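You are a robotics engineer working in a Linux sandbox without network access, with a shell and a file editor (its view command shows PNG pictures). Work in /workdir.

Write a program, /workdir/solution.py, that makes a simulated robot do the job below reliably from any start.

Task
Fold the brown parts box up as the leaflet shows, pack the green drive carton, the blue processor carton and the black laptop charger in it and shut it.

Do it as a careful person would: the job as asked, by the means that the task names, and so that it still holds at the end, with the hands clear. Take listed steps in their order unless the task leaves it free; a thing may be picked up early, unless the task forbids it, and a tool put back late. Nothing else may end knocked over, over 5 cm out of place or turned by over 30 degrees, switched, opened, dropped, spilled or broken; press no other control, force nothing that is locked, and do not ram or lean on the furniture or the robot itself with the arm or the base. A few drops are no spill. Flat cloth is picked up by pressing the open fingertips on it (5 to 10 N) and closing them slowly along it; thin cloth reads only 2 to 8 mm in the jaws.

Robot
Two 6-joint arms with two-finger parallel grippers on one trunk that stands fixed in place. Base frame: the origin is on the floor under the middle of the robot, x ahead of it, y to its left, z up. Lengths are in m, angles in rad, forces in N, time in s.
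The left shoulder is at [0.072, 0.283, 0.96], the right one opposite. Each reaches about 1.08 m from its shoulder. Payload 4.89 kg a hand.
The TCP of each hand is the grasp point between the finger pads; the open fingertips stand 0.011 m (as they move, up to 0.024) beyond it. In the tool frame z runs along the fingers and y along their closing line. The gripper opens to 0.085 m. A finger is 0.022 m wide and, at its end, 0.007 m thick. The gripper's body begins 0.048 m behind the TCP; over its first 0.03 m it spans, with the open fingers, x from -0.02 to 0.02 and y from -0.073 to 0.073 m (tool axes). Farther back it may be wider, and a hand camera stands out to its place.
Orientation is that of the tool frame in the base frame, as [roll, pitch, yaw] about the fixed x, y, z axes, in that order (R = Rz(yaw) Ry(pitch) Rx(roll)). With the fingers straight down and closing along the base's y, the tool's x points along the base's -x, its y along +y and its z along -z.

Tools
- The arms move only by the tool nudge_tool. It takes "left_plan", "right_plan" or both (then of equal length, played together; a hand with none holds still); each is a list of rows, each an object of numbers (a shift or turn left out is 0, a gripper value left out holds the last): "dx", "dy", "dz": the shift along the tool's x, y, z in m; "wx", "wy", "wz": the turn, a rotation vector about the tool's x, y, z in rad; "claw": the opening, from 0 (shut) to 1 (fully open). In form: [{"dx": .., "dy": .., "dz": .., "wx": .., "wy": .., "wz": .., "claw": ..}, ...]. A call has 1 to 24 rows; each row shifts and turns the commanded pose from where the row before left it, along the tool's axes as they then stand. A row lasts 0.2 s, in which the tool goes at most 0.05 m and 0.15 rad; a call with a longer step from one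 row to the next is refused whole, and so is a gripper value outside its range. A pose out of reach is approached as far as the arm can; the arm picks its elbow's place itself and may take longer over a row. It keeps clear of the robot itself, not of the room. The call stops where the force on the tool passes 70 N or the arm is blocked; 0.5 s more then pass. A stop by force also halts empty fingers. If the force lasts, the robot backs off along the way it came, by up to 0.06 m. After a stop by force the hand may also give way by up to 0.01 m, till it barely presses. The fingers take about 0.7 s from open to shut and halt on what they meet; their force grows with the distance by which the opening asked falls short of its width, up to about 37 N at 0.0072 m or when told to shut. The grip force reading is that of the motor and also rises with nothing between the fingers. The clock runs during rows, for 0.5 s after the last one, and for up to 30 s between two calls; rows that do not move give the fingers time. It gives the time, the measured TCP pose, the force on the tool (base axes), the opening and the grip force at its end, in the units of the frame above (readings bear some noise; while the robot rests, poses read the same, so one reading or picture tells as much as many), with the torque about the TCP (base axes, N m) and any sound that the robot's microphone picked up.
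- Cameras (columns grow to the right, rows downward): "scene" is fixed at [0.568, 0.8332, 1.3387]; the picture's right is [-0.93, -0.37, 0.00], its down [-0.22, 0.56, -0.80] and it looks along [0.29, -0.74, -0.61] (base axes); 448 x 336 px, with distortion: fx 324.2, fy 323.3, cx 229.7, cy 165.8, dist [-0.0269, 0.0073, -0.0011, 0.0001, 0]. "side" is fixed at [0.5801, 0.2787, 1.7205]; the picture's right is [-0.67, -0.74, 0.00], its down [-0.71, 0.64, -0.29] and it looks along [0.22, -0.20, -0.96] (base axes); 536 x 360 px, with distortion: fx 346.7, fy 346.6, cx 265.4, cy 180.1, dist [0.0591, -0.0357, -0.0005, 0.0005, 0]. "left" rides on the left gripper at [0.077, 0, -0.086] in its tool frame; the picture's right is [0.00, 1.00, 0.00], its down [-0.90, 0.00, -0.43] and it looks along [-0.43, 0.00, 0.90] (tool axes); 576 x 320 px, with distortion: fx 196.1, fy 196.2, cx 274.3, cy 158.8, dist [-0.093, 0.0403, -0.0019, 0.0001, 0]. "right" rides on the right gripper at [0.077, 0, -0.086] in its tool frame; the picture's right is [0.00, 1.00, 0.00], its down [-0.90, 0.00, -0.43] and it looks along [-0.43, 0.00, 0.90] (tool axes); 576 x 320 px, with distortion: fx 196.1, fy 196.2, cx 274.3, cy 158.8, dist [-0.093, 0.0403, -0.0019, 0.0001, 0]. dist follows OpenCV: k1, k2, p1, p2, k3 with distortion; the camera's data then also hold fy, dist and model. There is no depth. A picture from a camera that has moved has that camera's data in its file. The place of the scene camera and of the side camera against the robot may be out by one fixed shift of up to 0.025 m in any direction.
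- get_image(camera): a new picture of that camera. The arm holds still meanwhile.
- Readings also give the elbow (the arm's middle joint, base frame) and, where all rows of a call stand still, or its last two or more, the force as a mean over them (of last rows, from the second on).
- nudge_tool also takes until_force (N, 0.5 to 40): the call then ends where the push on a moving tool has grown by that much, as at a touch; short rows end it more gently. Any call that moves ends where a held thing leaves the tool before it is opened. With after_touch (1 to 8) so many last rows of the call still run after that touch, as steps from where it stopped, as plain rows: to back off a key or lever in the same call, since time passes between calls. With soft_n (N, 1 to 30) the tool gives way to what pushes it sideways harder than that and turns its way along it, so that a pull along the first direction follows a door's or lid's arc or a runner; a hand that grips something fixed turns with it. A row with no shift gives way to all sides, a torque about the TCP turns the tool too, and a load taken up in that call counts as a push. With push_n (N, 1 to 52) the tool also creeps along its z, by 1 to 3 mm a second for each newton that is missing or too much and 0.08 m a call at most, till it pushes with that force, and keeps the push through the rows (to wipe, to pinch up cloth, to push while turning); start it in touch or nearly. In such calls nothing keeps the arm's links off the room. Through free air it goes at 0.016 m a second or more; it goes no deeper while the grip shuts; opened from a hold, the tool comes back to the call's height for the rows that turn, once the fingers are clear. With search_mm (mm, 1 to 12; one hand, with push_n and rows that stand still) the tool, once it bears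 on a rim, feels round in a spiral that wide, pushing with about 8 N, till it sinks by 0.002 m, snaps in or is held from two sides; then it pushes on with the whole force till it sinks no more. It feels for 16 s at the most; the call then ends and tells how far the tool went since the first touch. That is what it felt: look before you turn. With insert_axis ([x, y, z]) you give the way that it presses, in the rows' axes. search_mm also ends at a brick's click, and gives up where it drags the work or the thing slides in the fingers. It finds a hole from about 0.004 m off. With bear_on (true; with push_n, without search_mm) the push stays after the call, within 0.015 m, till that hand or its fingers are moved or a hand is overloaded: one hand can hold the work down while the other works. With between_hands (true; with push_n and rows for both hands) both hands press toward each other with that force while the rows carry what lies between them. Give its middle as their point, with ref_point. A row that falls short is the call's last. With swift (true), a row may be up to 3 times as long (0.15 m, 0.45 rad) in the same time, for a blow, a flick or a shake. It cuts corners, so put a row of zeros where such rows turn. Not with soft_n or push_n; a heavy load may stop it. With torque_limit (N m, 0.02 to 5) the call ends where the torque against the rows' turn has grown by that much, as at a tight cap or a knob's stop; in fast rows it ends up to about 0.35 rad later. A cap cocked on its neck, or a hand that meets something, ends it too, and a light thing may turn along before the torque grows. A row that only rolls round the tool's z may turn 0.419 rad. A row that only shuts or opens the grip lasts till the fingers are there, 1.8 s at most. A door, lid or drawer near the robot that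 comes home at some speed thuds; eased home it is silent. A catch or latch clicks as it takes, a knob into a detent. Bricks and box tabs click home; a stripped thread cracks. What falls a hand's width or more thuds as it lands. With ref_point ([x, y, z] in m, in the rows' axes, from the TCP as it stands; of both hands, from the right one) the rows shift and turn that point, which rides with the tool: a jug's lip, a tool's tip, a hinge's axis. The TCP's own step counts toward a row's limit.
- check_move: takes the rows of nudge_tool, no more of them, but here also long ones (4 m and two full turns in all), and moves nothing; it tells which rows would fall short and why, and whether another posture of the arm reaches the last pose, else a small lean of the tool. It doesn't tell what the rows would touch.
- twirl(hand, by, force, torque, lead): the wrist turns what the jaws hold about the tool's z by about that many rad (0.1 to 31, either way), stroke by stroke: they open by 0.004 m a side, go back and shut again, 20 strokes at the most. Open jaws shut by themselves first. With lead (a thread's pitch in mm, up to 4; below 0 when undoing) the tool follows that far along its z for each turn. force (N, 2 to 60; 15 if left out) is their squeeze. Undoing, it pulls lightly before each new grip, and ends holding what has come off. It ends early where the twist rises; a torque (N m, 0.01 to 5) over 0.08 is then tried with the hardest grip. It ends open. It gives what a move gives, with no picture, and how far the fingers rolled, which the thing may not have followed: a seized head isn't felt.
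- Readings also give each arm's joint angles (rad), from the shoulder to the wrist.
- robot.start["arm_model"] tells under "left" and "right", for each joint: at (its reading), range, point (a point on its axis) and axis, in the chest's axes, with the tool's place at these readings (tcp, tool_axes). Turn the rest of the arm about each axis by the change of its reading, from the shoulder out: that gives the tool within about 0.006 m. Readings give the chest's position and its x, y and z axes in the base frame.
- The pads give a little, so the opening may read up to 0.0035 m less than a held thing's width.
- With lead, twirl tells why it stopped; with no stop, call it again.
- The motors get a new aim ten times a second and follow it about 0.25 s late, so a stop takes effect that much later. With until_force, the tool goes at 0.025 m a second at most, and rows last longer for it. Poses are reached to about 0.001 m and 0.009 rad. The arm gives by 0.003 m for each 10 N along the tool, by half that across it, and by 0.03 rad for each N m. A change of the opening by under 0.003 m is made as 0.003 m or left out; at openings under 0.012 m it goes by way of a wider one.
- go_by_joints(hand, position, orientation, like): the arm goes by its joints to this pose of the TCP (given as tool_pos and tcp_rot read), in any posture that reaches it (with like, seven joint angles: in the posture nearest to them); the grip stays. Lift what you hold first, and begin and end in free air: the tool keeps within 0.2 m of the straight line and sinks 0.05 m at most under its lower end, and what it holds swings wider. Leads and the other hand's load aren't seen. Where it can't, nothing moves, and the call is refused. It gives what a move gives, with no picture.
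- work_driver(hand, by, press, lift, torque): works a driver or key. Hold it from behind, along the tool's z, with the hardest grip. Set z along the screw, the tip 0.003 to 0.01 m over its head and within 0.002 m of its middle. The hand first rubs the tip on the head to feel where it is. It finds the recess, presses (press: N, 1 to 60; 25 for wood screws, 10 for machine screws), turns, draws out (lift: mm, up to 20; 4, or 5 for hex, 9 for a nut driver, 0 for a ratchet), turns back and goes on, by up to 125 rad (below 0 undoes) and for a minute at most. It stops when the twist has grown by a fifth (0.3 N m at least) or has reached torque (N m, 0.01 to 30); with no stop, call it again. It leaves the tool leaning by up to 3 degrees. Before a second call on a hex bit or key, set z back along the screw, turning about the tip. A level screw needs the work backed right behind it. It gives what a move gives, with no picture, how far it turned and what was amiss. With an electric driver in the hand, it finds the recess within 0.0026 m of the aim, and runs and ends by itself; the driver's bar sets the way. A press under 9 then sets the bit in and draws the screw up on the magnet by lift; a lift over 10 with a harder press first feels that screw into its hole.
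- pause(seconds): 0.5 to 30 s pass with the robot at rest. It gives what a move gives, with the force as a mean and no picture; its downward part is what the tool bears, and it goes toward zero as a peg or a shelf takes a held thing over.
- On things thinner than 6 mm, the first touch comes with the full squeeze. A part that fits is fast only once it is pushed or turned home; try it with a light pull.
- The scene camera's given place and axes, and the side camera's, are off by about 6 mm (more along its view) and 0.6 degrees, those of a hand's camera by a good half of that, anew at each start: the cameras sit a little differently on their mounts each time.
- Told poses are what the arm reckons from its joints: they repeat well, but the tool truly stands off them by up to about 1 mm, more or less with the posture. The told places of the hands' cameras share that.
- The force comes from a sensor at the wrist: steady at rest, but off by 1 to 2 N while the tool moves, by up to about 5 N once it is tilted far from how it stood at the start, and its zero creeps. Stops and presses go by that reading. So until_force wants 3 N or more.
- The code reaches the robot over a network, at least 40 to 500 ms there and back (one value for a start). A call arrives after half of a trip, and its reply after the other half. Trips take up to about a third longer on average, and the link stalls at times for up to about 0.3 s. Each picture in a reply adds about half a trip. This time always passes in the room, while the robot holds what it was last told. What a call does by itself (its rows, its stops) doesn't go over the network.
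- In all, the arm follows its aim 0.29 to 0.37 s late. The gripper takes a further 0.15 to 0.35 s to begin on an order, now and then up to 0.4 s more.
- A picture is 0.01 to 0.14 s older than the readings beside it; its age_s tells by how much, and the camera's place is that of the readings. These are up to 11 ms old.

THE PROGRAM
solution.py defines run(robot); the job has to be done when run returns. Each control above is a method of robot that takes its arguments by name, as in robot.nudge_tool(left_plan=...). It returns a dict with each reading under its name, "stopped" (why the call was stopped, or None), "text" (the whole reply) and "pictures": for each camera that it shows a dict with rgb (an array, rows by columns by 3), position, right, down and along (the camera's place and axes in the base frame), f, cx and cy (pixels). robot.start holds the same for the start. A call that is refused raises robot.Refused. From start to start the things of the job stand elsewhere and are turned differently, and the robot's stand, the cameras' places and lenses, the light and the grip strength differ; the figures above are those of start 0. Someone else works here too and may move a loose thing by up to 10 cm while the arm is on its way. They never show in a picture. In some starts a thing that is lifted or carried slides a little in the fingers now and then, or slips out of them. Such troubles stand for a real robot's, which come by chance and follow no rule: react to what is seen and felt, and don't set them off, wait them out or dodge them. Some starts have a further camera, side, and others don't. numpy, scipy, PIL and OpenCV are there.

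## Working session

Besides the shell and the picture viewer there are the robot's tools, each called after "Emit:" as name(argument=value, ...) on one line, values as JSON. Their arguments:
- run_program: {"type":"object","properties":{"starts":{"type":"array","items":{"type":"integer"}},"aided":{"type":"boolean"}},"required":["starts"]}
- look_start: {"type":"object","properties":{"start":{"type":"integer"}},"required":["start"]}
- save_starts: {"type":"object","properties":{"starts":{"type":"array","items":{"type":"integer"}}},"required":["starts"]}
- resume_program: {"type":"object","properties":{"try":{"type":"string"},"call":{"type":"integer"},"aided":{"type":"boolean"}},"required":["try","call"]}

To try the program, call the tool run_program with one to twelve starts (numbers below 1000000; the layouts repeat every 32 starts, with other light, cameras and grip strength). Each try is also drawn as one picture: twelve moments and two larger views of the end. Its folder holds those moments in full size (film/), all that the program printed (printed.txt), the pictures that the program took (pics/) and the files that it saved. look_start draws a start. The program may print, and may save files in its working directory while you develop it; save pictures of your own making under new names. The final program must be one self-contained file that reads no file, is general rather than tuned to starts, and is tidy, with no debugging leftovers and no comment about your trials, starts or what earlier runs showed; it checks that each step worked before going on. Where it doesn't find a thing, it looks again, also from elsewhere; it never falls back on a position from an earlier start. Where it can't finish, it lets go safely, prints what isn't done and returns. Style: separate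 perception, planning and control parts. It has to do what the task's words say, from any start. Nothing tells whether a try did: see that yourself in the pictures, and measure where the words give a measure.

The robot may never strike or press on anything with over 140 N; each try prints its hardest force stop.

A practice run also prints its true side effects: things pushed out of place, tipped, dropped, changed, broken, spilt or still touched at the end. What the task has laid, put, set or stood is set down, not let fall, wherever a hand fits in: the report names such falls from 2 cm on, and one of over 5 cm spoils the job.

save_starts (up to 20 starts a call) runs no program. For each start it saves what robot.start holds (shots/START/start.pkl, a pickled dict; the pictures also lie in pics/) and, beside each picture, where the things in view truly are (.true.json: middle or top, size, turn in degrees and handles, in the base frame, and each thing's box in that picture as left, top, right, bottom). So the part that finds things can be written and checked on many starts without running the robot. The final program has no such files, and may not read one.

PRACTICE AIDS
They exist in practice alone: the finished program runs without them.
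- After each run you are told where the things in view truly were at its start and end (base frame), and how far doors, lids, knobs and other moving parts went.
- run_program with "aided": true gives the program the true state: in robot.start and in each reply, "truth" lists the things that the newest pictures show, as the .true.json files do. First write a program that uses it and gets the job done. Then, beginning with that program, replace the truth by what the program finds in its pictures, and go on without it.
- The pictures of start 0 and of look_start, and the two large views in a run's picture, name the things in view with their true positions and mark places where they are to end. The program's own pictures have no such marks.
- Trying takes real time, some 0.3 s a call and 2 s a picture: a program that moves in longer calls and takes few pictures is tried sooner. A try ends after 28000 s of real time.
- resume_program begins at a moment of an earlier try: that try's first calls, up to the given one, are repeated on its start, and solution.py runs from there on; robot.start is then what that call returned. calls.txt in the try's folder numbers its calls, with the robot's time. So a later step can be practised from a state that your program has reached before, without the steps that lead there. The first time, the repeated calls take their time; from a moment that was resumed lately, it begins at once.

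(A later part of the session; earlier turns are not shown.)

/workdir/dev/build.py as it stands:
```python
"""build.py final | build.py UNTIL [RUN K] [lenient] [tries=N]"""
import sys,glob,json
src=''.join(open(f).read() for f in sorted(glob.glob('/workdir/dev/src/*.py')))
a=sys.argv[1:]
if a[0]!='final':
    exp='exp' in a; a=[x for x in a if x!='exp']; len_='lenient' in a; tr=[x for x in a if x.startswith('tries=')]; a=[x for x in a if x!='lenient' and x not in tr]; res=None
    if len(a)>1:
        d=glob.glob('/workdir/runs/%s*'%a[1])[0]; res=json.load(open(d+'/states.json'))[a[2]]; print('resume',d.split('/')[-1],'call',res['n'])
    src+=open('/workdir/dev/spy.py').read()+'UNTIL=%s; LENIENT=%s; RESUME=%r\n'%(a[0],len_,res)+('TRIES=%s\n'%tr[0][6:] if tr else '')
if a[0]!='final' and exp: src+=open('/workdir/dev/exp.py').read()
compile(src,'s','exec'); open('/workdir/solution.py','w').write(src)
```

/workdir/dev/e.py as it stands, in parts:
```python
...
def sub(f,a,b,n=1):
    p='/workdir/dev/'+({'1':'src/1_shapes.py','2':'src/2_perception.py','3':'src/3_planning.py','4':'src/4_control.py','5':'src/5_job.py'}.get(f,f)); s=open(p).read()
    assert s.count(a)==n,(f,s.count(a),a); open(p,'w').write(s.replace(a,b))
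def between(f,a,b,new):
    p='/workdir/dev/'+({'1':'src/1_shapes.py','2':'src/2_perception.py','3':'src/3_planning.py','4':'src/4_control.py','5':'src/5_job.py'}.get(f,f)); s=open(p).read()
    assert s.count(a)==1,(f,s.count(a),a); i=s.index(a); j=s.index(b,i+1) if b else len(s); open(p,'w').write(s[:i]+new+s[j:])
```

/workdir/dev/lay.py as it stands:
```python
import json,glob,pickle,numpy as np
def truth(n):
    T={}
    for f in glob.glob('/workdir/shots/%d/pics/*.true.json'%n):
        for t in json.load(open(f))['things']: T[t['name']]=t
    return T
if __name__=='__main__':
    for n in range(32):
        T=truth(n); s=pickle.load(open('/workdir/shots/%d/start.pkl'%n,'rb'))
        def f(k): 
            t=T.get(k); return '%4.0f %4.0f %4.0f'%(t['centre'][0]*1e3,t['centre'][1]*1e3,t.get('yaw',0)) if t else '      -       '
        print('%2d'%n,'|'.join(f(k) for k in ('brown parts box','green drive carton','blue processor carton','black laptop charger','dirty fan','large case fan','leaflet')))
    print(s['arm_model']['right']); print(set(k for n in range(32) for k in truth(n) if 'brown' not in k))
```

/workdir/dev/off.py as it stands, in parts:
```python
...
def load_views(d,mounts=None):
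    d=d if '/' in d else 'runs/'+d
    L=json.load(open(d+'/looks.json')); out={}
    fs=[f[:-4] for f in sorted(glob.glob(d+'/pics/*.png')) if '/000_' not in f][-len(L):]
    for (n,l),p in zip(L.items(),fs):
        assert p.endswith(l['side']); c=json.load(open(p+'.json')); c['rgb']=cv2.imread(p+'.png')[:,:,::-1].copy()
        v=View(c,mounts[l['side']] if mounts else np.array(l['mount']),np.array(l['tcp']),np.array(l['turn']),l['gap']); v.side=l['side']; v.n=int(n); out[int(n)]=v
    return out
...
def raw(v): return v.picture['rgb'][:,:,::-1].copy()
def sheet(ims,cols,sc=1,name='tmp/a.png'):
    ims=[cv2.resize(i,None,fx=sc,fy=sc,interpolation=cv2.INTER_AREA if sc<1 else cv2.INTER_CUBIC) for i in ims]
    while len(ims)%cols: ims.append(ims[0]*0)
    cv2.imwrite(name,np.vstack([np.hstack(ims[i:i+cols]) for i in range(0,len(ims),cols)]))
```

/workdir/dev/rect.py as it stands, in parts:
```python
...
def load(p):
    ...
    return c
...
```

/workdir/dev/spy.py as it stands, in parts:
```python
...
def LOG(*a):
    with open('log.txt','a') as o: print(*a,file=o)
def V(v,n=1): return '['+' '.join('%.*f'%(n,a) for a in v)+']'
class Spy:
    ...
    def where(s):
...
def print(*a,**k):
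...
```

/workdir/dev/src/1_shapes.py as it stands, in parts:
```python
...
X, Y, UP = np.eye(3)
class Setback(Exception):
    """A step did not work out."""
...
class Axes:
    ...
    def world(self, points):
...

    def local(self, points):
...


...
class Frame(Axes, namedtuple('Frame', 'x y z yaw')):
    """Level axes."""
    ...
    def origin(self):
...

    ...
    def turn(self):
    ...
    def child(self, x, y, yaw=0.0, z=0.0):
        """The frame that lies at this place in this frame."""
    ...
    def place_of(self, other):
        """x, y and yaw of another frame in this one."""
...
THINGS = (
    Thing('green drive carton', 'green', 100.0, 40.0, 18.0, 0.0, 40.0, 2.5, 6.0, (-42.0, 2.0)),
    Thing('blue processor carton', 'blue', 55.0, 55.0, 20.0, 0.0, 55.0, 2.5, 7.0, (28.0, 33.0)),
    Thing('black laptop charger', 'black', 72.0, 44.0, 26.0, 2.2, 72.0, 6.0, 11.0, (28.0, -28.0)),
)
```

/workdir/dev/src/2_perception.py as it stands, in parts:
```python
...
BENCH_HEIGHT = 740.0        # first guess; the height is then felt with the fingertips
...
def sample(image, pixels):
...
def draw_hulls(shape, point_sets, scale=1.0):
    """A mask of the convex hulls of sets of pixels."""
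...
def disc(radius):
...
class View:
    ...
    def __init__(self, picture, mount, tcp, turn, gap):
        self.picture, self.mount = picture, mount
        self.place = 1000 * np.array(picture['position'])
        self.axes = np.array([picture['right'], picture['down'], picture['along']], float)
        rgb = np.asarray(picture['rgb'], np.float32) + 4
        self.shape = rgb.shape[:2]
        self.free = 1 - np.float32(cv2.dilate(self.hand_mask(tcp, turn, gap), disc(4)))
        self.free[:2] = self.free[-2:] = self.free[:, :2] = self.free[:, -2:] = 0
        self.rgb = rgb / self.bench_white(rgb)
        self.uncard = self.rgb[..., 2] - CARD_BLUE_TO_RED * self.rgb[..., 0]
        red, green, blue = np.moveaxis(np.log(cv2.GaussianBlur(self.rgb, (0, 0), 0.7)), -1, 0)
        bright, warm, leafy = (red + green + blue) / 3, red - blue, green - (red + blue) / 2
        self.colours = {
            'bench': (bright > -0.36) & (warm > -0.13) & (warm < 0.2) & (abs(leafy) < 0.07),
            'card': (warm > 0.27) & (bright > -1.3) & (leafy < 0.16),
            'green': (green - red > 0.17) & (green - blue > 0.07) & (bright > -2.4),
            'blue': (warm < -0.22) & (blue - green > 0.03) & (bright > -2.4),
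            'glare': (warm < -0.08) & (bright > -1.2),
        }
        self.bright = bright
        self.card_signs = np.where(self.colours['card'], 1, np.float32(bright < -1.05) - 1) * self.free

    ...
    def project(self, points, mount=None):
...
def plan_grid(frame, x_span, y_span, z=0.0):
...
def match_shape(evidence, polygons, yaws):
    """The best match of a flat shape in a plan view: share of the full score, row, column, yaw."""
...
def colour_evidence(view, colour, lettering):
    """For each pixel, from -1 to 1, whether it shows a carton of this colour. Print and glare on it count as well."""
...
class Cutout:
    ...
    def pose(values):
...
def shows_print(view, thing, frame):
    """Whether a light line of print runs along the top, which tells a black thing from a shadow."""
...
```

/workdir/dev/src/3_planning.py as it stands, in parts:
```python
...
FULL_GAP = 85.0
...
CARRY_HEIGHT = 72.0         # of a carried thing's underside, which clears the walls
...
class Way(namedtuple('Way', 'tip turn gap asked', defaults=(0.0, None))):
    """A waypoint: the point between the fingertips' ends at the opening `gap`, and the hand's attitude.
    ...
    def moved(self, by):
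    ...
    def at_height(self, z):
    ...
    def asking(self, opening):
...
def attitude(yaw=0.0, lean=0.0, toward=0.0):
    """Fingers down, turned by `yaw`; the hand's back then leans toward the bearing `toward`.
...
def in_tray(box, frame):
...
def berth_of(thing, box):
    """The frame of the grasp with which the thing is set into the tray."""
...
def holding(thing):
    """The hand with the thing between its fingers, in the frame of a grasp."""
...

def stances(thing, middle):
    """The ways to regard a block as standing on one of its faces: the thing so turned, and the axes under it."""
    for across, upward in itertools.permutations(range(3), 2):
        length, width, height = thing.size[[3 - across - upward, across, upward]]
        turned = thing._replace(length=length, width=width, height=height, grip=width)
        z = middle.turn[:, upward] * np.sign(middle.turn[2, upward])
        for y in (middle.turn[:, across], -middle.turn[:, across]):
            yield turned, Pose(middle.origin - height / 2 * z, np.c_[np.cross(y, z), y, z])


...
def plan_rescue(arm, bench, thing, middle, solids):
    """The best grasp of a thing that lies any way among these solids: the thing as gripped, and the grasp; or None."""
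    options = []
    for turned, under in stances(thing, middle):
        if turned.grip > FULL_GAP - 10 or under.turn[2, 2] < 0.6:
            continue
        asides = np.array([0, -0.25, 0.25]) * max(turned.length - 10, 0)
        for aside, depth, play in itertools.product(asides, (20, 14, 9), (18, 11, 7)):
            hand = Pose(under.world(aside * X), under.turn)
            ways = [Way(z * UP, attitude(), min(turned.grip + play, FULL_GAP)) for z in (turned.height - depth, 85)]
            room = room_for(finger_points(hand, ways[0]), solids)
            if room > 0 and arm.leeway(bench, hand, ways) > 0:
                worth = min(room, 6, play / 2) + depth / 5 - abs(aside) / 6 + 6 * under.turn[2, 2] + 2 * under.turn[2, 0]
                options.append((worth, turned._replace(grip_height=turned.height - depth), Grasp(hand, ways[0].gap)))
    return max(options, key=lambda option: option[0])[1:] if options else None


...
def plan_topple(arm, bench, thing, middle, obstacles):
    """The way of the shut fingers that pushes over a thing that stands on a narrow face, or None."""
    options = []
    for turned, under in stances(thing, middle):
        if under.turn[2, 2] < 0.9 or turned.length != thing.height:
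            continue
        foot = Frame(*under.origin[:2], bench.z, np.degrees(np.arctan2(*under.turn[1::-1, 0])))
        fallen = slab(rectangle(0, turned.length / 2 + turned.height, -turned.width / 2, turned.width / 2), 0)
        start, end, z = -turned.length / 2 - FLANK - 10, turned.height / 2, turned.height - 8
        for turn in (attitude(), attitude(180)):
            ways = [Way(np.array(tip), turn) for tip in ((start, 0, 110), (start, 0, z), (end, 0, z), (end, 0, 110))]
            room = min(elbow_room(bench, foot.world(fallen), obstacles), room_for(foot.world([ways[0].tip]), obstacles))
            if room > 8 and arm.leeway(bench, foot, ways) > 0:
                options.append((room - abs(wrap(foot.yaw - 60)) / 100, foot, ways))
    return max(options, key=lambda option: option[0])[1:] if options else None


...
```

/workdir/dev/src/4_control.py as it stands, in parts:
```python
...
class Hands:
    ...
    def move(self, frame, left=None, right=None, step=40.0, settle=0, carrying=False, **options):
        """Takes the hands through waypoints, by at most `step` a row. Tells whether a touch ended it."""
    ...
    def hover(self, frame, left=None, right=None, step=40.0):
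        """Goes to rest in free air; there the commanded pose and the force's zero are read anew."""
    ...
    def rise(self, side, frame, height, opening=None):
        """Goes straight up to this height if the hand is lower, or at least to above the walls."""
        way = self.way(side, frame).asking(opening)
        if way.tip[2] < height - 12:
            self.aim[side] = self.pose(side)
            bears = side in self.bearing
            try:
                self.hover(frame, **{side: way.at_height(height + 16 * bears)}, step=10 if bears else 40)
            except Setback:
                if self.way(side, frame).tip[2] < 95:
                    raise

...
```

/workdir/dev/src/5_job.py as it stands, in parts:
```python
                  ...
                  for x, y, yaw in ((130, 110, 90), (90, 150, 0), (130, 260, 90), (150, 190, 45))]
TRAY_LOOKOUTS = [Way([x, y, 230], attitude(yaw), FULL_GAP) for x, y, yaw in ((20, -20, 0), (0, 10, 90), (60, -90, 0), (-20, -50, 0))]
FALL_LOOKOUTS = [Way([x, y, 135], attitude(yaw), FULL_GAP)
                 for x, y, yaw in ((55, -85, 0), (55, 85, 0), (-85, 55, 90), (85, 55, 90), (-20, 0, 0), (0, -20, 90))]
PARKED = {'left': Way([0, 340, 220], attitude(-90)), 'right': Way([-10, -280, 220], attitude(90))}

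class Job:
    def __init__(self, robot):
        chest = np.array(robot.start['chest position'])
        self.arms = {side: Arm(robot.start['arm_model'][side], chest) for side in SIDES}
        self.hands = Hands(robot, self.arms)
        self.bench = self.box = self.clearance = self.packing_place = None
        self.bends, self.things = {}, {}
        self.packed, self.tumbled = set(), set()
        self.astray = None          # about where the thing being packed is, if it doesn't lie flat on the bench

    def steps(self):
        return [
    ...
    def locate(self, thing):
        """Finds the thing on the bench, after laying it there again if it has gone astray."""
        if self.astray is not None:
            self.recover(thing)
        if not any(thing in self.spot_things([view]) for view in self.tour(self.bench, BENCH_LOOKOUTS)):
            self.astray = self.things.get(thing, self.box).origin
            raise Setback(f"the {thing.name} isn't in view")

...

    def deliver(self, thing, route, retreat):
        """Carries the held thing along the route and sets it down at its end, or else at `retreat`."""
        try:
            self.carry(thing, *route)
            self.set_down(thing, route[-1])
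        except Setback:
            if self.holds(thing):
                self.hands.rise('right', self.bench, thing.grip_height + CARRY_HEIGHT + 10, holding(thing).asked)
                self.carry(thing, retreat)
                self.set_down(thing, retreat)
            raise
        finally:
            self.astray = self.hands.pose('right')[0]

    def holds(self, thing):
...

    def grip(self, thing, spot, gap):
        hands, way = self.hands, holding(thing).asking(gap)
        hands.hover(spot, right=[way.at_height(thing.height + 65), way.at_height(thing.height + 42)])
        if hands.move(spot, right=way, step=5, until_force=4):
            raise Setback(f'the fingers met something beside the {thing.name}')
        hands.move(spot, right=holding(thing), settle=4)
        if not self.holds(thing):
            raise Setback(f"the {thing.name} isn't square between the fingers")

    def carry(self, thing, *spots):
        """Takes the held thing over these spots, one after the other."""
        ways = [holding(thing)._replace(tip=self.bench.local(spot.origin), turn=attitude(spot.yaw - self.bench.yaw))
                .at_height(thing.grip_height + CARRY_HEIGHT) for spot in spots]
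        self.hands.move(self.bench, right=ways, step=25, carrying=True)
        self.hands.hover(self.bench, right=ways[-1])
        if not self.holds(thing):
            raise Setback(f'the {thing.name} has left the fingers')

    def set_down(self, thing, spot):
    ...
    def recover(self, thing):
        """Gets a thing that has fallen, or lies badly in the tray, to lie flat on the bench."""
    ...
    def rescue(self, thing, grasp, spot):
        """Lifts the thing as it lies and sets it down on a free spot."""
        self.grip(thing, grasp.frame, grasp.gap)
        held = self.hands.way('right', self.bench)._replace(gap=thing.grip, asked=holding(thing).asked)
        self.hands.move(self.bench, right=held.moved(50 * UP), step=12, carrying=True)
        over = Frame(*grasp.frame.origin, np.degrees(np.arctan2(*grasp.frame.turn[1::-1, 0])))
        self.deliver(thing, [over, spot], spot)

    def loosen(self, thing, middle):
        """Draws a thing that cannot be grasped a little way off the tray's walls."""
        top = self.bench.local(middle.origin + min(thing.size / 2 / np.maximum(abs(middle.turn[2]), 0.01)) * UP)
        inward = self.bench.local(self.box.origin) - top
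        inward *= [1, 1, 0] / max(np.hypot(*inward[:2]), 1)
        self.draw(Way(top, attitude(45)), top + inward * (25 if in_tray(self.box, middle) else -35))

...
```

```bash
cd /workdir/dev && cat e.py && PYTHONPATH=. python3 - <<'E'
from e import *
between('2','def colour_evidence','class Cutout','''def colour_evidence(view, colour, lettering):
    """For each pixel, from -1 to 1, whether it shows a carton of this colour. Print and glare on it count as well."""
    colours = view.colours
    mask = cv2.morphologyEx(np.uint8(colours[colour]), cv2.MORPH_CLOSE, disc(lettering))
    patches = cv2.findContours(mask, cv2.RETR_EXTERNAL, cv2.CHAIN_APPROX_SIMPLE)[0]
    mask = draw_hulls(view.shape, [np.float32(patch[:, 0]) for patch in patches])
    rest = np.where(colours['bench'] | colours['card'], -1, -0.4)
    return np.where(mask, 1, np.where(colours['glare'] & (colour == 'green'), 0.5, rest))


def dark_evidence(view, lettering):
    """The same for a black thing: a broad patch that is darker and greyer than the ground round it."""
    def square(letters):
        return np.ones((letters * lettering | 1,) * 2, np.uint8)

    logs = np.log(cv2.GaussianBlur(view.rgb, (0, 0), 0.7))
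    shade = (logs.max(2) + 1.8 * np.ptp(logs, axis=2)) * view.free
    shade = np.float32(cv2.medianBlur(np.uint8(80 * np.clip(shade + 3, 0, 3)), 2 * lettering + 3)) / 80 - 3
    ground = cv2.morphologyEx(shade, cv2.MORPH_CLOSE, square(9))
    patch = cv2.erode(cv2.morphologyEx(shade, cv2.MORPH_CLOSE, square(3)), square(6))
    level = np.minimum(np.minimum((2 * patch + ground) / 3, ground - 0.2), -0.45)
    return np.clip((level - shade) / 0.08, -1, 1)


def thing_evidence(view, thing):
    lettering = int(np.clip(8 * view.picture['f'] / (view.place[2] - BENCH_HEIGHT), 4, 12))
    if thing.colour == 'black':
        return np.float32(dark_evidence(view, lettering) * view.free)
    return np.float32(colour_evidence(view, thing.colour, lettering) * view.free)


def find_thing(views, thing, area, x_span, y_span, print_up=True):
    """The frame of a thing that lies flat in this part of `area`, or None."""
    grid = plan_grid(area, x_span, y_span, thing.height * 0.75)
    found = []
    for view in views:
        evidence = thing_evidence(view, thing)
        plan = sample(evidence, view.project(grid))
        for _ in range(3):
            score, row, column, yaw = match_shape(plan, [thing.corners], np.arange(0.0, thing.period, 10))
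            if score < 0.25:
                break
            quality, frame = fit_thing(view, thing, evidence, Frame(*grid[row, column, :2], area.z, area.yaw + yaw))
            if thing.colour != 'black' or not print_up or shows_print(view, thing, frame):
                found.append((quality, frame))
            cv2.circle(plan, (int(column), int(row)), 7, -1, cv2.FILLED)
    quality, frame = max(found, default=(0.0, None))
    return frame if quality > 0.6 else None


''')
between('2',"    pixels = [view.project(grid) for view in views]\n    levels","        sides = box.local",'''    evidences = [thing_evidence(view, thing) for view in views]
    votes = np.mean([sample(evidence, view.project(grid)) for view, evidence in zip(views, evidences)], axis=0)
    spot = grid[np.unravel_index(np.argmax(cv2.blur(votes, (7, 7))), votes.shape)]
    cutouts = []
    for view, evidence in zip(views, evidences):
''')
E
sed -n '/^def find_fallen/,/^def shows_print/p' src/2_perception.py
cd /workdir; cat > tmp/s6.py <<'E'
exec(open('dev/off.py').read())
QS=[]; _f=fit_thing
def fit_thing(*a):
    r=_f(*a); QS.append(r[0]); return r
R={}
for d in sorted(glob.glob('runs/037*')+glob.glob('runs/040*')+glob.glob('runs/042*')):
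    L=json.load(open(d+'/looks.json')); V=load_views(d); S=json.load(open(d+'/states.json'))
    if '1' in S:
        vs=[v for n,v in V.items() if n<=S['1']['n']]; bench=Frame(*S['1']['bench']); l=L[str(vs[-1].n)]
        for v in vs: v.mount=np.array(S['1']['mounts'][v.side])
        for T in THINGS:
            QS.clear(); g=find_thing(vs,T,bench,(0,460),(0,700)); c=l['truth'].get(T.colour)
            if c: R.setdefault('survey '+T.colour,[]).append((max(QS,default=0),np.nan if g is None else np.hypot(g.x-c[0]*1e3,g.y-c[1]*1e3),d[5:],0))
    for k,T in enumerate(THINGS):
        if str(17+k) not in S: continue
        n0=S[str(17+k)]['n']; n1=S[str(18+k)]['n'] if str(18+k) in S else 338
        for n,l in L.items():
            if not n0<int(n)<=n1 or l['side']!='right' or T.colour not in l['truth']: continue
            c=l['truth'][T.colour]
            if c[4]>5 or c[2]>0.76: continue
            box=Frame(*l['box']); bench=Frame(*l['bench']); f=Frame(c[0]*1e3,c[1]*1e3,740,c[3]); p=box.local(l['tcp']); v=V[int(n)]
            kind='bench' if not in_tray(box,f) else 'T%+04d%+04d'%(round(p[0],-1),round(p[1],-1)) if p[2]>200 else 'Tclose'
            QS.clear()
            g=find_thing([v],T,berth_of(T,box),(-44,44),(-44,44)) if kind!='bench' else find_thing([v],T,bench,(0,460),(0,700))
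            R.setdefault(T.colour+' '+kind,[]).append((max(QS,default=0),np.nan if g is None else np.hypot(*g.place_of(f)[:2]),d[5:],n))
for kind,rr in sorted(R.items()):
    r=np.array([a[:2] for a in rr]); ok=r[:,1]<7
    if len(r)>4 or (r[:,1]>=7).any(): print('%-16s n=%2d ok=%2d wrong=%d q min %.2f med %.2f err med %.1f max %.1f'%(kind,len(r),ok.sum(),(r[:,1]>=7).sum(),r[:,0].min(),np.median(r[:,0]),np.median(r[ok,1]) if ok.any() else 0,r[ok,1].max() if ok.any() else 0),[(a[2],a[3],np.round(a[1])) for a in rr if a[1]>=7 or (not a[1]<7 and 'T' not in kind)])
E
time python3 tmp/s6.py
```

```text
import sys
def sub(f,a,b,n=1):
    p='/workdir/dev/'+({'1':'src/1_shapes.py','2':'src/2_perception.py','3':'src/3_planning.py','4':'src/4_control.py','5':'src/5_job.py'}.get(f,f)); s=open(p).read()
    assert s.count(a)==n,(f,s.count(a),a); open(p,'w').write(s.replace(a,b))
def between(f,a,b,new):
    p='/workdir/dev/'+({'1':'src/1_shapes.py','2':'src/2_perception.py','3':'src/3_planning.py','4':'src/4_control.py','5':'src/5_job.py'}.get(f,f)); s=open(p).read()
    assert s.count(a)==1,(f,s.count(a),a); i=s.index(a); j=s.index(b,i+1) if b else len(s); open(p,'w').write(s[:i]+new+s[j:])
def find_fallen(views, thing, area, box):
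    """The pose of the middle of a thing that may lie any way near the origin of `area`, or None."""
    grid = np.stack([plan_grid(area, (-140, 140), (-140, 140), z) for z in (12, 26, 40, 54)], axis=2)
    evidences = [thing_evidence(view, thing) for view in views]
    votes = np.mean([sample(evidence, view.project(grid)) for view, evidence in zip(views, evidences)], axis=0)
    spot = grid[np.unravel_index(np.argmax(cv2.blur(votes, (7, 7))), votes.shape)]
    cutouts = []
    for view, evidence in zip(views, evidences):
        sides = box.local([view.place, spot])
        walls = [view.project(box.world(wall)) for wall in TRAY_WALLS for axis in [np.argmin(np.ptp(wall, axis=0))]
                 if np.prod(sides[:, axis] - wall[:, axis].mean()) < 0]
        evidence = np.where(draw_hulls(view.shape, walls), np.maximum(evidence, 0), evidence)
        cutouts.append(Cutout(view, thing, evidence, spot + slab(rectangle(-55, 55, -55, 55), 0)))

    def pose(values):
        turn = Rotation.from_euler('xyz', values[3:], degrees=True).as_matrix()
        return Pose(np.append(spot[:2] + values[:2], area.z + values[2] + abs(turn[2]) @ thing.size / 2), turn)

    best = pose(differential_evolution(lambda values: -sum(cutout.score(pose(values)) for cutout in cutouts),
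                                       [(-35, 35), (-35, 35), (0, 56), (-110, 110), (-100, 100), (-110, 110)],
                                       popsize=12, maxiter=70, tol=0.002, seed=0, polish=False).x)
    return best if np.mean([cutout.quality(best) for cutout in cutouts]) > 0.3 else None


def shows_print(view, thing, frame):
black T+000+010  n=10 ok= 7 wrong=0 q min 0.29 med 0.68 err med 2.4 max 3.9 []
black T+000-110  n= 1 ok= 0 wrong=1 q min 0.71 med 0.71 err med 0.0 max 0.0 [('042_start7', '328', np.float64(9.0))]
black T+020-020  n=15 ok=13 wrong=1 q min 0.48 med 0.74 err med 2.6 max 5.9 [('040_start8', '321', np.float64(7.0))]
black T+030-230  n= 1 ok= 0 wrong=1 q min 0.71 med 0.71 err med 0.0 max 0.0 [('037_start22', '322', np.float64(10.0))]
black T+040-180  n= 4 ok= 3 wrong=1 q min 0.84 med 0.85 err med 5.7 max 6.9 [('037_start0', '334', np.float64(8.0))]
black T+060-090  n=12 ok=12 wrong=0 q min 0.83 med 0.87 err med 2.1 max 4.0 []
black T+080-220  n= 5 ok= 0 wrong=1 q min 0.28 med 0.40 err med 0.0 max 0.0 [('040_start2', '333', np.float64(22.0))]
black T+090-190  n= 1 ok= 0 wrong=1 q min 0.66 med 0.66 err med 0.0 max 0.0 [('037_start22', '326', np.float64(9.0))]
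black T-020-050  n= 9 ok= 2 wrong=0 q min 0.50 med 0.54 err med 3.3 max 3.6 []
black Tclose     n= 6 ok= 6 wrong=0 q min 0.71 med 0.78 err med 3.2 max 5.4 []
black bench      n=66 ok=65 wrong=0 q min 0.59 med 0.87 err med 1.4 max 4.4 [('040_start2', '312', np.float64(nan))]
blue T+020-020   n=14 ok=14 wrong=0 q min 0.92 med 0.94 err med 1.7 max 3.3 []
blue bench       n=43 ok=37 wrong=0 q min 0.00 med 0.90 err med 1.2 max 2.7 [('040_start10', '296', np.float64(nan)), ('040_start11', '264', np.float64(nan)), ('040_start2', '278', np.float64(nan)), ('040_start4', '260', np.float64(nan)), ('040_start4', '272', np.float64(nan)), ('040_start4', '275', np.float64(nan))]
green T+000+010  n=10 ok= 8 wrong=0 q min 0.39 med 0.81 err med 1.2 max 1.8 []
green T+020-020  n=14 ok=11 wrong=0 q min 0.42 med 0.68 err med 1.2 max 2.6 []
green T+060-090  n= 8 ok= 6 wrong=0 q min 0.54 med 0.82 err med 1.0 max 2.1 []
green T+070-220  n= 3 ok= 0 wrong=2 q min 0.00 med 0.75 err med 0.0 max 0.0 [('040_start4', '251', np.float64(21.0)), ('040_start8', '255', np.float64(22.0))]
green T+080-210  n= 1 ok= 0 wrong=1 q min 0.86 med 0.86 err med 0.0 max 0.0 [('040_start13', '276', np.float64(19.0))]
green T+080-220  n= 2 ok= 0 wrong=2 q min 0.69 med 0.70 err med 0.0 max 0.0 [('037_start28', '275', np.float64(21.0)), ('040_start10', '287', np.float64(21.0))]
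green T-020-050  n= 6 ok= 6 wrong=0 q min 0.68 med 0.88 err med 1.4 max 2.2 []
green bench      n=56 ok=55 wrong=0 q min 0.34 med 0.88 err med 1.4 max 4.6 [('040_start20', '232', np.float64(nan))]
survey black     n=18 ok=18 wrong=0 q min 0.85 med 0.90 err med 1.3 max 3.3 []
survey blue      n=18 ok=18 wrong=0 q min 0.92 med 0.93 err med 1.5 max 3.1 []
survey green     n=18 ok=18 wrong=0 q min 0.89 med 0.94 err med 1.5 max 2.4 []
real	0m56.136s
user	0m51.466s
sys	0m1.698s
```

```bash
cd /workdir && cat > tmp/s7.py <<'E'
exec(open('dev/off.py').read())
T=THINGS[0]; ims=[]
C=lambda a:cv2.applyColorMap(np.uint8(np.clip(a,0,1)*255),cv2.COLORMAP_TURBO)
def show(v,T,f):
    p=v.project(f.world([0,0,T.height])[None])[0]; M=np.float32([[1.6,0,100-1.6*p[0]],[0,1.6,80-1.6*p[1]]])
    w=lambda a:cv2.warpAffine(a,M,(200,160))
    return [w(np.uint8(255*np.clip(v.rgb[...,::-1]/1.2,0,1)**0.7)),w(C(thing_evidence(v,T)/2+.5))]
for d in sorted(glob.glob('runs/037*')+glob.glob('runs/040*')):
    L=json.load(open(d+'/looks.json')); V=load_views(d); S=json.load(open(d+'/states.json'))
    if '18' not in S: continue
    for n,l in L.items():
        if not S['17']['n']<int(n)<=S['18']['n'] or l['side']!='right': continue
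        c=l['truth']['green']; box=Frame(*l['box']); f=Frame(c[0]*1e3,c[1]*1e3,743,c[3]); v=V[int(n)]
        if in_tray(box,f) and find_thing([v],T,berth_of(T,box),(-44,44),(-44,44)) is None: ims+=show(v,T,f); print(d[5:],n,box.local(l['tcp']).round())
    for dd,n,k in (('040_start2',312,2),('040_start20',232,0)):
        if d.endswith(dd):
            c=L[str(n)]['truth'][THINGS[k].colour]; ims+=show(V[n],THINGS[k],Frame(c[0]*1e3,c[1]*1e3,740,c[3])); print(dd,n)
sheet(ims,6,1)
E
python3 tmp/s7.py
```

```text
037_start28 269 [ 20. -20. 240.]
037_start28 271 [ 20.  40. 240.]
037_start28 273 [ 60. -90. 242.]
040_start2 259 [  75. -223.  251.]
040_start2 312
040_start20 247 [ 20. -20. 240.]
040_start20 249 [ -0.  10. 240.]
040_start20 251 [ 61. -90. 242.]
040_start20 232
040_start4 243 [ 20. -20. 240.]
040_start4 245 [  0.  10. 240.]
```

View /workdir/tmp/a.png

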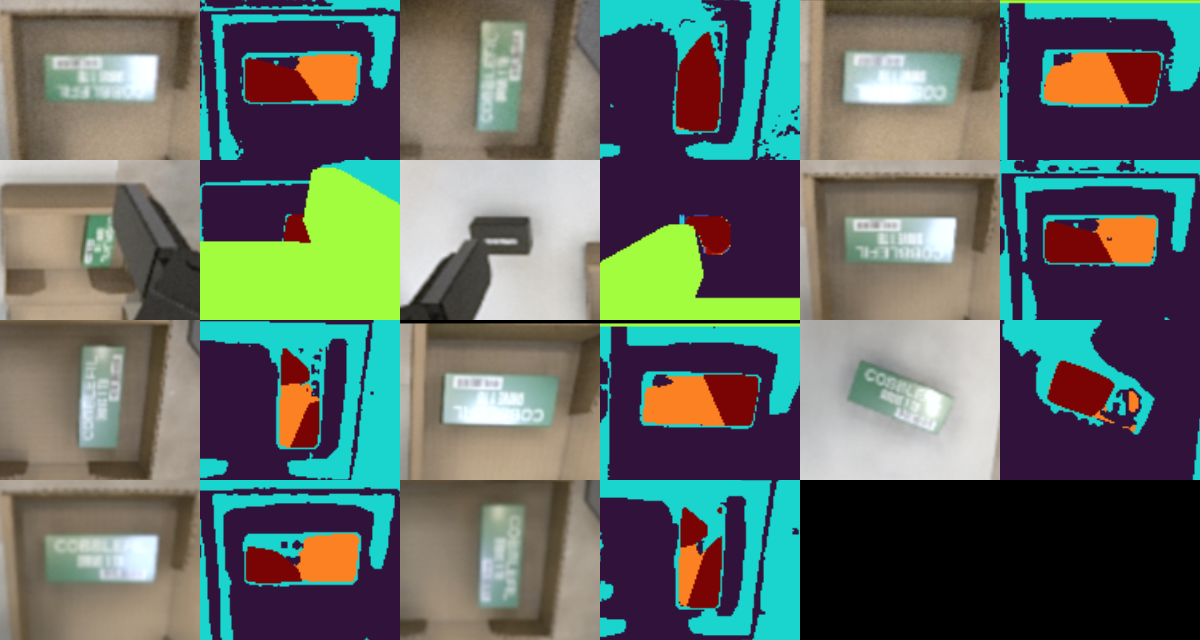

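```bash
cd /workdir/dev && PYTHONPATH=. python3 - <<'E'
from e import *
sub('2',"'glare': (warm < -0.08) & (bright > -1.2),","'glare': ((warm < -0.08) | ((leafy > 0.07) & (warm < 0.25))) & (bright > -1.2),")
sub('2',"""    rest = np.where(colours['bench'] | colours['card'], -1, -0.4)
    return np.where(mask, 1, np.where(colours['glare'] & (colour == 'green'), 0.5, rest))
""","""    glare = cv2.morphologyEx(np.uint8(colours['glare'] & (colour == 'green')), cv2.MORPH_CLOSE, disc(lettering))
    return np.select([mask > 0, glare > 0, colours['bench'] | colours['card']], [1, 0.8, -1], -0.4)
""")
E
cd /workdir; python3 tmp/s6.py | grep green | cut -c1-200
```

```text
green T+000+010  n=10 ok=10 wrong=0 q min 0.78 med 0.90 err med 1.7 max 2.2 []
green T+020-020  n=14 ok=14 wrong=0 q min 0.73 med 0.80 err med 1.1 max 3.0 []
green T+060-090  n= 8 ok= 8 wrong=0 q min 0.79 med 0.88 err med 1.3 max 3.0 []
green T+070-220  n= 3 ok= 0 wrong=2 q min 0.00 med 0.77 err med 0.0 max 0.0 [('040_start4', '251', np.float64(21.0)), ('040_start8', '255', np.float64(22.0))]
green T+080-210  n= 1 ok= 0 wrong=1 q min 0.87 med 0.87 err med 0.0 max 0.0 [('040_start13', '276', np.float64(18.0))]
green T+080-220  n= 2 ok= 0 wrong=2 q min 0.72 med 0.72 err med 0.0 max 0.0 [('037_start28', '275', np.float64(20.0)), ('040_start10', '287', np.float64(20.0))]
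green T-020-050  n= 6 ok= 6 wrong=0 q min 0.81 med 0.92 err med 1.1 max 1.9 []
green bench      n=56 ok=54 wrong=0 q min 0.45 med 0.85 err med 1.3 max 4.6 [('040_start2', '238', np.float64(nan)), ('040_start2', '240', np.float64(nan))]
survey green     n=18 ok=18 wrong=0 q min 0.90 med 0.94 err med 1.5 max 4.1 []
```

```bash
cd /workdir && cat > tmp/s8.py <<'E'
exec(open('dev/off.py').read())
C=lambda a:cv2.applyColorMap(np.uint8(np.clip(a,0,1)*255),cv2.COLORMAP_TURBO)
V=load_views(sys.argv[1]); T=THINGS[int(sys.argv[2])]; ims=[]
for n in sys.argv[3:]:
    v=V[int(n)]; ims+=[raw(v),C(thing_evidence(v,T)/2+.5)]
sheet(ims,4 if len(ims)>4 else 2,0.7)
E
python3 tmp/s8.py 040_start2 0 238 240
```

```text
(no output)
```

View /workdir/tmp/a.png

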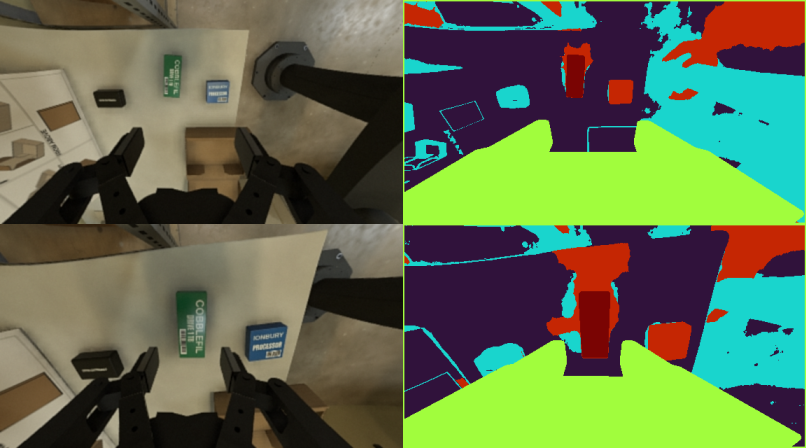

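```bash
cd /workdir/dev && PYTHONPATH=. python3 - <<'E'
from e import *
sub('2','''def colour_evidence(view, colour, lettering):
    """For each pixel, from -1 to 1, whether it shows a carton of this colour. Print and glare on it count as well."""''','''def colour_evidence(view, colour, lettering, gloss):
    """For each pixel, from -1 to 1, whether it shows a carton of this colour. What may be glare counts by `gloss`."""''')
sub('2',"[1, 0.8, -1], -0.4)","[1, gloss, -1], -0.4)")
sub('2',"def thing_evidence(view, thing):","def thing_evidence(view, thing, gloss=0.2):")
sub('2',"colour_evidence(view, thing.colour, lettering) * view.free","colour_evidence(view, thing.colour, lettering, gloss) * view.free")
sub('2',"""    for view in views:
        evidence = thing_evidence(view, thing)
        plan""","""    for view, gloss in itertools.product(views, (-0.4, 0.8) if thing.colour == 'green' else (0.0,)):
        evidence = thing_evidence(view, thing, gloss)
        plan""")
sub('2',"for cutout in cutouts]) > 0.3 else None","for cutout in cutouts]) > 0.45 else None")
sub('3',"if turned.grip > FULL_GAP - 10 or under.turn[2, 2] < 0.6:","if turned.grip > FULL_GAP - 10 or under.turn[2, 2] < 0.72:")
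between('5',"TRAY_LOOKOUTS =","PARKED =",'''TRAY_LOOKOUTS = [Way([x, y, z], attitude(yaw), FULL_GAP)
                 for x, y, z, yaw in ((60, -90, 230, 0), (20, -20, 230, 0), (50, -110, 160, 0), (0, 10, 230, 90))]
FALL_LOOKOUTS = [Way([x, y, 150], attitude(yaw), FULL_GAP)
                 for x, y, yaw in ((55, -85, 0), (55, 75, 0), (-85, 45, 90), (85, 45, 90), (-20, -40, 0), (0, -20, 90))]
''')
between('5',"    def grip(self","    def carry",'''    def grip(self, thing, spot, gap):
        hands, way = self.hands, holding(thing).asking(gap)
        above = way.at_height(thing.height + 42)
        hands.hover(spot, right=[way.at_height(thing.height + 65), above])
        if not hands.move(spot, right=way, step=5, until_force=4):
            hands.move(spot, right=holding(thing), settle=4)
            if self.holds(thing):
                return
            hands.move(spot, right=way, settle=3)
        hands.move(spot, right=above, step=12)
        raise Setback(f"the fingers don't get round the {thing.name}")

''')
E
cd /workdir; python3 tmp/s6.py | grep -E "green (bench|T\+0[026]0-|T\+000)|survey" | cut -c1-200; sed -n '/^    def locate/,/^    # ---- Sliding/p' dev/src/5_job.py >/dev/null
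```

```text
green T+000+010  n=10 ok=10 wrong=0 q min 0.78 med 0.91 err med 1.5 max 2.1 []
green T+020-020  n=14 ok=14 wrong=0 q min 0.73 med 0.80 err med 1.1 max 3.0 []
green T+060-090  n= 8 ok= 8 wrong=0 q min 0.79 med 0.88 err med 1.3 max 3.0 []
green bench      n=56 ok=56 wrong=0 q min 0.63 med 0.93 err med 1.5 max 4.6 []
survey black     n=18 ok=18 wrong=0 q min 0.85 med 0.90 err med 1.3 max 3.3 []
survey blue      n=18 ok=18 wrong=0 q min 0.92 med 0.93 err med 1.5 max 3.1 []
survey green     n=18 ok=18 wrong=0 q min 0.93 med 0.94 err med 1.5 max 2.9 []
```

```bash
cd /workdir/dev && PYTHONPATH=. python3 - <<'E'
from e import *
sub('5',"""        if self.astray is not None:
            self.recover(thing)
        if not any(""","""        if self.astray is not None:
            self.recover(thing)
        elif not any(""")
sub('5',"""                self.astray = None
                return
            topple""","""                self.things[thing], self.astray = level_under(middle, bench), None
                return
            topple""")
sub('3',"""def stances(thing, middle):""",'''def level_under(pose, bench):
    """The level frame on the bench under a pose."""
    return Frame(*pose.origin[:2], bench.z, np.degrees(np.arctan2(pose.turn[1, 0], pose.turn[0, 0])))


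def stances(thing, middle):''')
sub('3',"foot = Frame(*under.origin[:2], bench.z, np.degrees(np.arctan2(*under.turn[1::-1, 0])))","foot = level_under(under, bench)")
between('5',"        held = self.hands.way('right', self.bench)._replace","    def loosen","""        self.deliver(thing, [level_under(grasp.frame, self.bench), spot], spot)

""")
between('5',"    def deliver","        except Setback:",'''    def deliver(self, thing, route, retreat):
        """Lifts the held thing, carries it along the route and sets it down at its end, or else at `retreat`."""
        held = self.hands.way('right', self.bench)._replace(gap=thing.grip, asked=holding(thing).asked)
        try:
            self.hands.move(self.bench, right=held.moved(50 * UP), step=20, carrying=True)
            self.carry(thing, *route)
            self.set_down(thing, route[-1])
''')
E
cat > exp.py <<'E'
PACKING_TRIES=30
DROPS={'green':[(20,-85,90),(20,-60,70),(-10,-30,90)],'blue':[(20,-78,70),(20,-60,90)],'black':[(20,-80,70),(20,-60,90),(26,-10,90)]}
_carry=Job.carry
def carry(self,thing,*spots):
    if len(spots)==3 and DROPS[thing.colour]:
        d=DROPS[thing.colour].pop(0); LOG('>> DROP',thing.colour,d)
        s=self.box.child(*d); _carry(self,thing,spots[0],s)
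        self.hands.move(s,right=holding(thing).at_height(thing.grip_height+CARRY_HEIGHT).asking(thing.grip+12),settle=5)
        raise Setback('dropped on purpose')
    return _carry(self,thing,*spots)
Job.carry=carry
E
cd ..; python3 dev/build.py 20 040_start7 17 exp
```

```text
resume 040_start7 call 220
```

Emit:
resume_program(try="040_start7", call=220, aided=true)

```text
start 7: the program ran to its end; ended at 3157 s after 1258 calls; force stops 0; side effects: black laptop charger was let fall 5 cm into its place; picture: runs/043_start7/film.png
truly, at the start (base frame, m): brown parts box middle [0.744, 0.159, 0.741], turned 32.0 degrees; green drive carton middle [0.773, -0.107, 0.749], turned 114.0 degrees; brown parts box inside top [0.743, 0.161, 0.743], turned 32.0 degrees; blue processor carton middle [0.661, -0.112, 0.75], turned -100.0 degrees; black laptop charger middle [0.871, -0.137, 0.753], turned 171.0 degrees; brown parts box left back ear middle [0.591, 0.183, 0.741], turned to 0.0 degrees (shut 90.0, open 0.0); brown parts box left lid wing middle [0.546, 0.274, 0.741], turned to 0.0 degrees (shut 90.0, open 0.0); brown parts box back wall middle [0.69, 0.246, 0.741], turned to -0.0 degrees (shut 90.0, open 0.0); brown parts box lid middle [0.638, 0.328, 0.741], turned to -0.0 degrees (shut 90.0, open 0.0); brown parts box left side middle [0.645, 0.097, 0.741], turned to 0.0 degrees (shut 90.0, open 0.0); brown parts box lid flap middle [0.589, 0.406, 0.741], turned to 0.0 degrees (shut 90.0, open 0.0); brown parts box right lid wing middle [0.727, 0.387, 0.741], turned to 0.0 degrees (shut 90.0, open 0.0); brown parts box right back ear middle [0.789, 0.307, 0.741], turned to 0.0 degrees (shut 90.0, open 0.0); brown parts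 box left front ear middle [0.7, 0.01, 0.741], turned to -0.0 degrees (shut 90.0, open 0.0); large fan rotor middle [0.91, -0.38, 0.961], turned to 0.0 degrees (shut 0.0, open 360.0); large case fan middle [0.91, -0.38, 0.96], turned -90.0 degrees
truly, at the end (base frame, m): brown parts box middle [0.635, 0.115, 0.741], turned 0.0 degrees; green drive carton middle [0.594, 0.116, 0.752], turned -89.0 degrees; brown parts box inside top [0.635, 0.117, 0.743], turned 0.0 degrees; blue processor carton middle [0.664, 0.148, 0.753], turned -89.0 degrees; black laptop charger middle [0.664, 0.087, 0.756], turned 1.0 degrees; brown parts box lid flap middle [0.634, 0.345, 0.867], turned to 81.4 degrees (shut 90.0, open 0.0); brown parts box wall top middle [0.635, 0.042, 0.793], turned to 81.8 degrees (shut 90.0, open 0.0); brown parts box inner wall middle [0.635, 0.045, 0.768], turned to 97.4 degrees (shut 90.0, open 0.0); brown parts box front wall middle [0.635, 0.038, 0.767], turned to 89.5 degrees (shut 90.0, open 0.0); brown parts box right front ear middle [0.697, 0.042, 0.767], turned to 89.6 degrees (shut 90.0, open 0.0); brown parts box right side middle [0.726, 0.116, 0.767], turned to 90.6 degrees (shut 90.0, open 0.0); brown parts box left front ear middle [0.573, 0.041, 0.767], turned to 89.6 degrees (shut 90.0, open 0.0); brown parts box right back ear middle [0.697, 0.188, 0.767], turned to 90.5 degrees (shut 90.0, open 0.0); brown parts box lid middle [0.634, 0.294, 0.809], turned to -0.9 degrees (shut 90.0, open 0.0); brown parts box left side middle [0.544, 0.115, 0.767], turned to 90.5 degrees (shut 90.0, open 0.0); brown parts box left lid wing middle [0.547, 0.285, 0.827], turned to 88.9 degrees (shut 90.0, open 0.0)
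truly, parts that move: brown parts box left back ear turns from 90 (shut) to 0 (open) degrees: 0 at the start, -51.2 to 165.6 on the way, 89.5 at the end; brown parts box left lid wing turns from 90 (shut) to 0 (open) degrees: 0 at the start, -3.9 to 148.8 on the way, 88.9 at the end; brown parts box back wall turns from 90 (shut) to 0 (open) degrees: -0 at the start, -0.1 to 85.1 on the way, 34 at the end; brown parts box lid turns from 90 (shut) to 0 (open) degrees: -0 at the start, -0.9 to 0.1 on the way, -0.9 at the end; brown parts box left side turns from 90 (shut) to 0 (open) degrees: 0 at the start, -2.1 to 152.5 on the way, 90.5 at the end; brown parts box lid flap turns from 90 (shut) to 0 (open) degrees: 0 at the start, 0 to 137 on the way, 81.4 at the end; brown parts box right lid wing turns from 90 (shut) to 0 (open) degrees: 0 at the start, 0 to 148.1 on the way, 88.4 at the end; brown parts box right back ear turns from 90 (shut) to 0 (open) degrees: 0 at the start, -49.9 to 168 on the way, 90.5 at the end
Trying again, as the fingers don't get round the green drive carton.
Trying again, as dropped on purpose.
Trying again, as the thing slipped out of the fingers.
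Trying again, as dropped on purpose.
Trying again, as the fingers don't get round the green drive carton.
Trying again, as the fingers don't get round the green drive carton.
Trying again, as the fingers don't get round the green drive carton.
Trying again, as the fingers don't get round the green drive carton.
Trying again, as the fingers don't get round the green drive carton.
Trying again, as the fingers don't get round the green drive carton.
Trying again, as the fingers don't get round the green drive carton.
Trying again, as the fingers don't get round the green drive carton.
Trying again, as the fingers don't get round the green drive carton.
Trying again, as dropped on purpose.
Trying again, as dropped on purpose.
Trying again, as dropped on purpose.
Trying again, as dropped on purpose.
Trying again, as the black laptop charger won't lie flat.
Trying again, as the thing slipped out of the fingers.
Trying again, as dropped on purpose.
Trying again, as the black laptop charger won't lie flat.
Trying again, as the black laptop charger won't lie flat.
Trying again, as the black laptop charger won't lie flat.
Trying again, as the black laptop charger won't lie flat.
Trying again, as the black laptop charger won't lie flat.
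Trying again, as the black laptop charger won't lie flat.
Trying again, as the thing slipped out of the fingers.
Trying again, as the black laptop charger doesn't lie well in the tray.
Trying again, as the fingers don't get round the black laptop charger.
```

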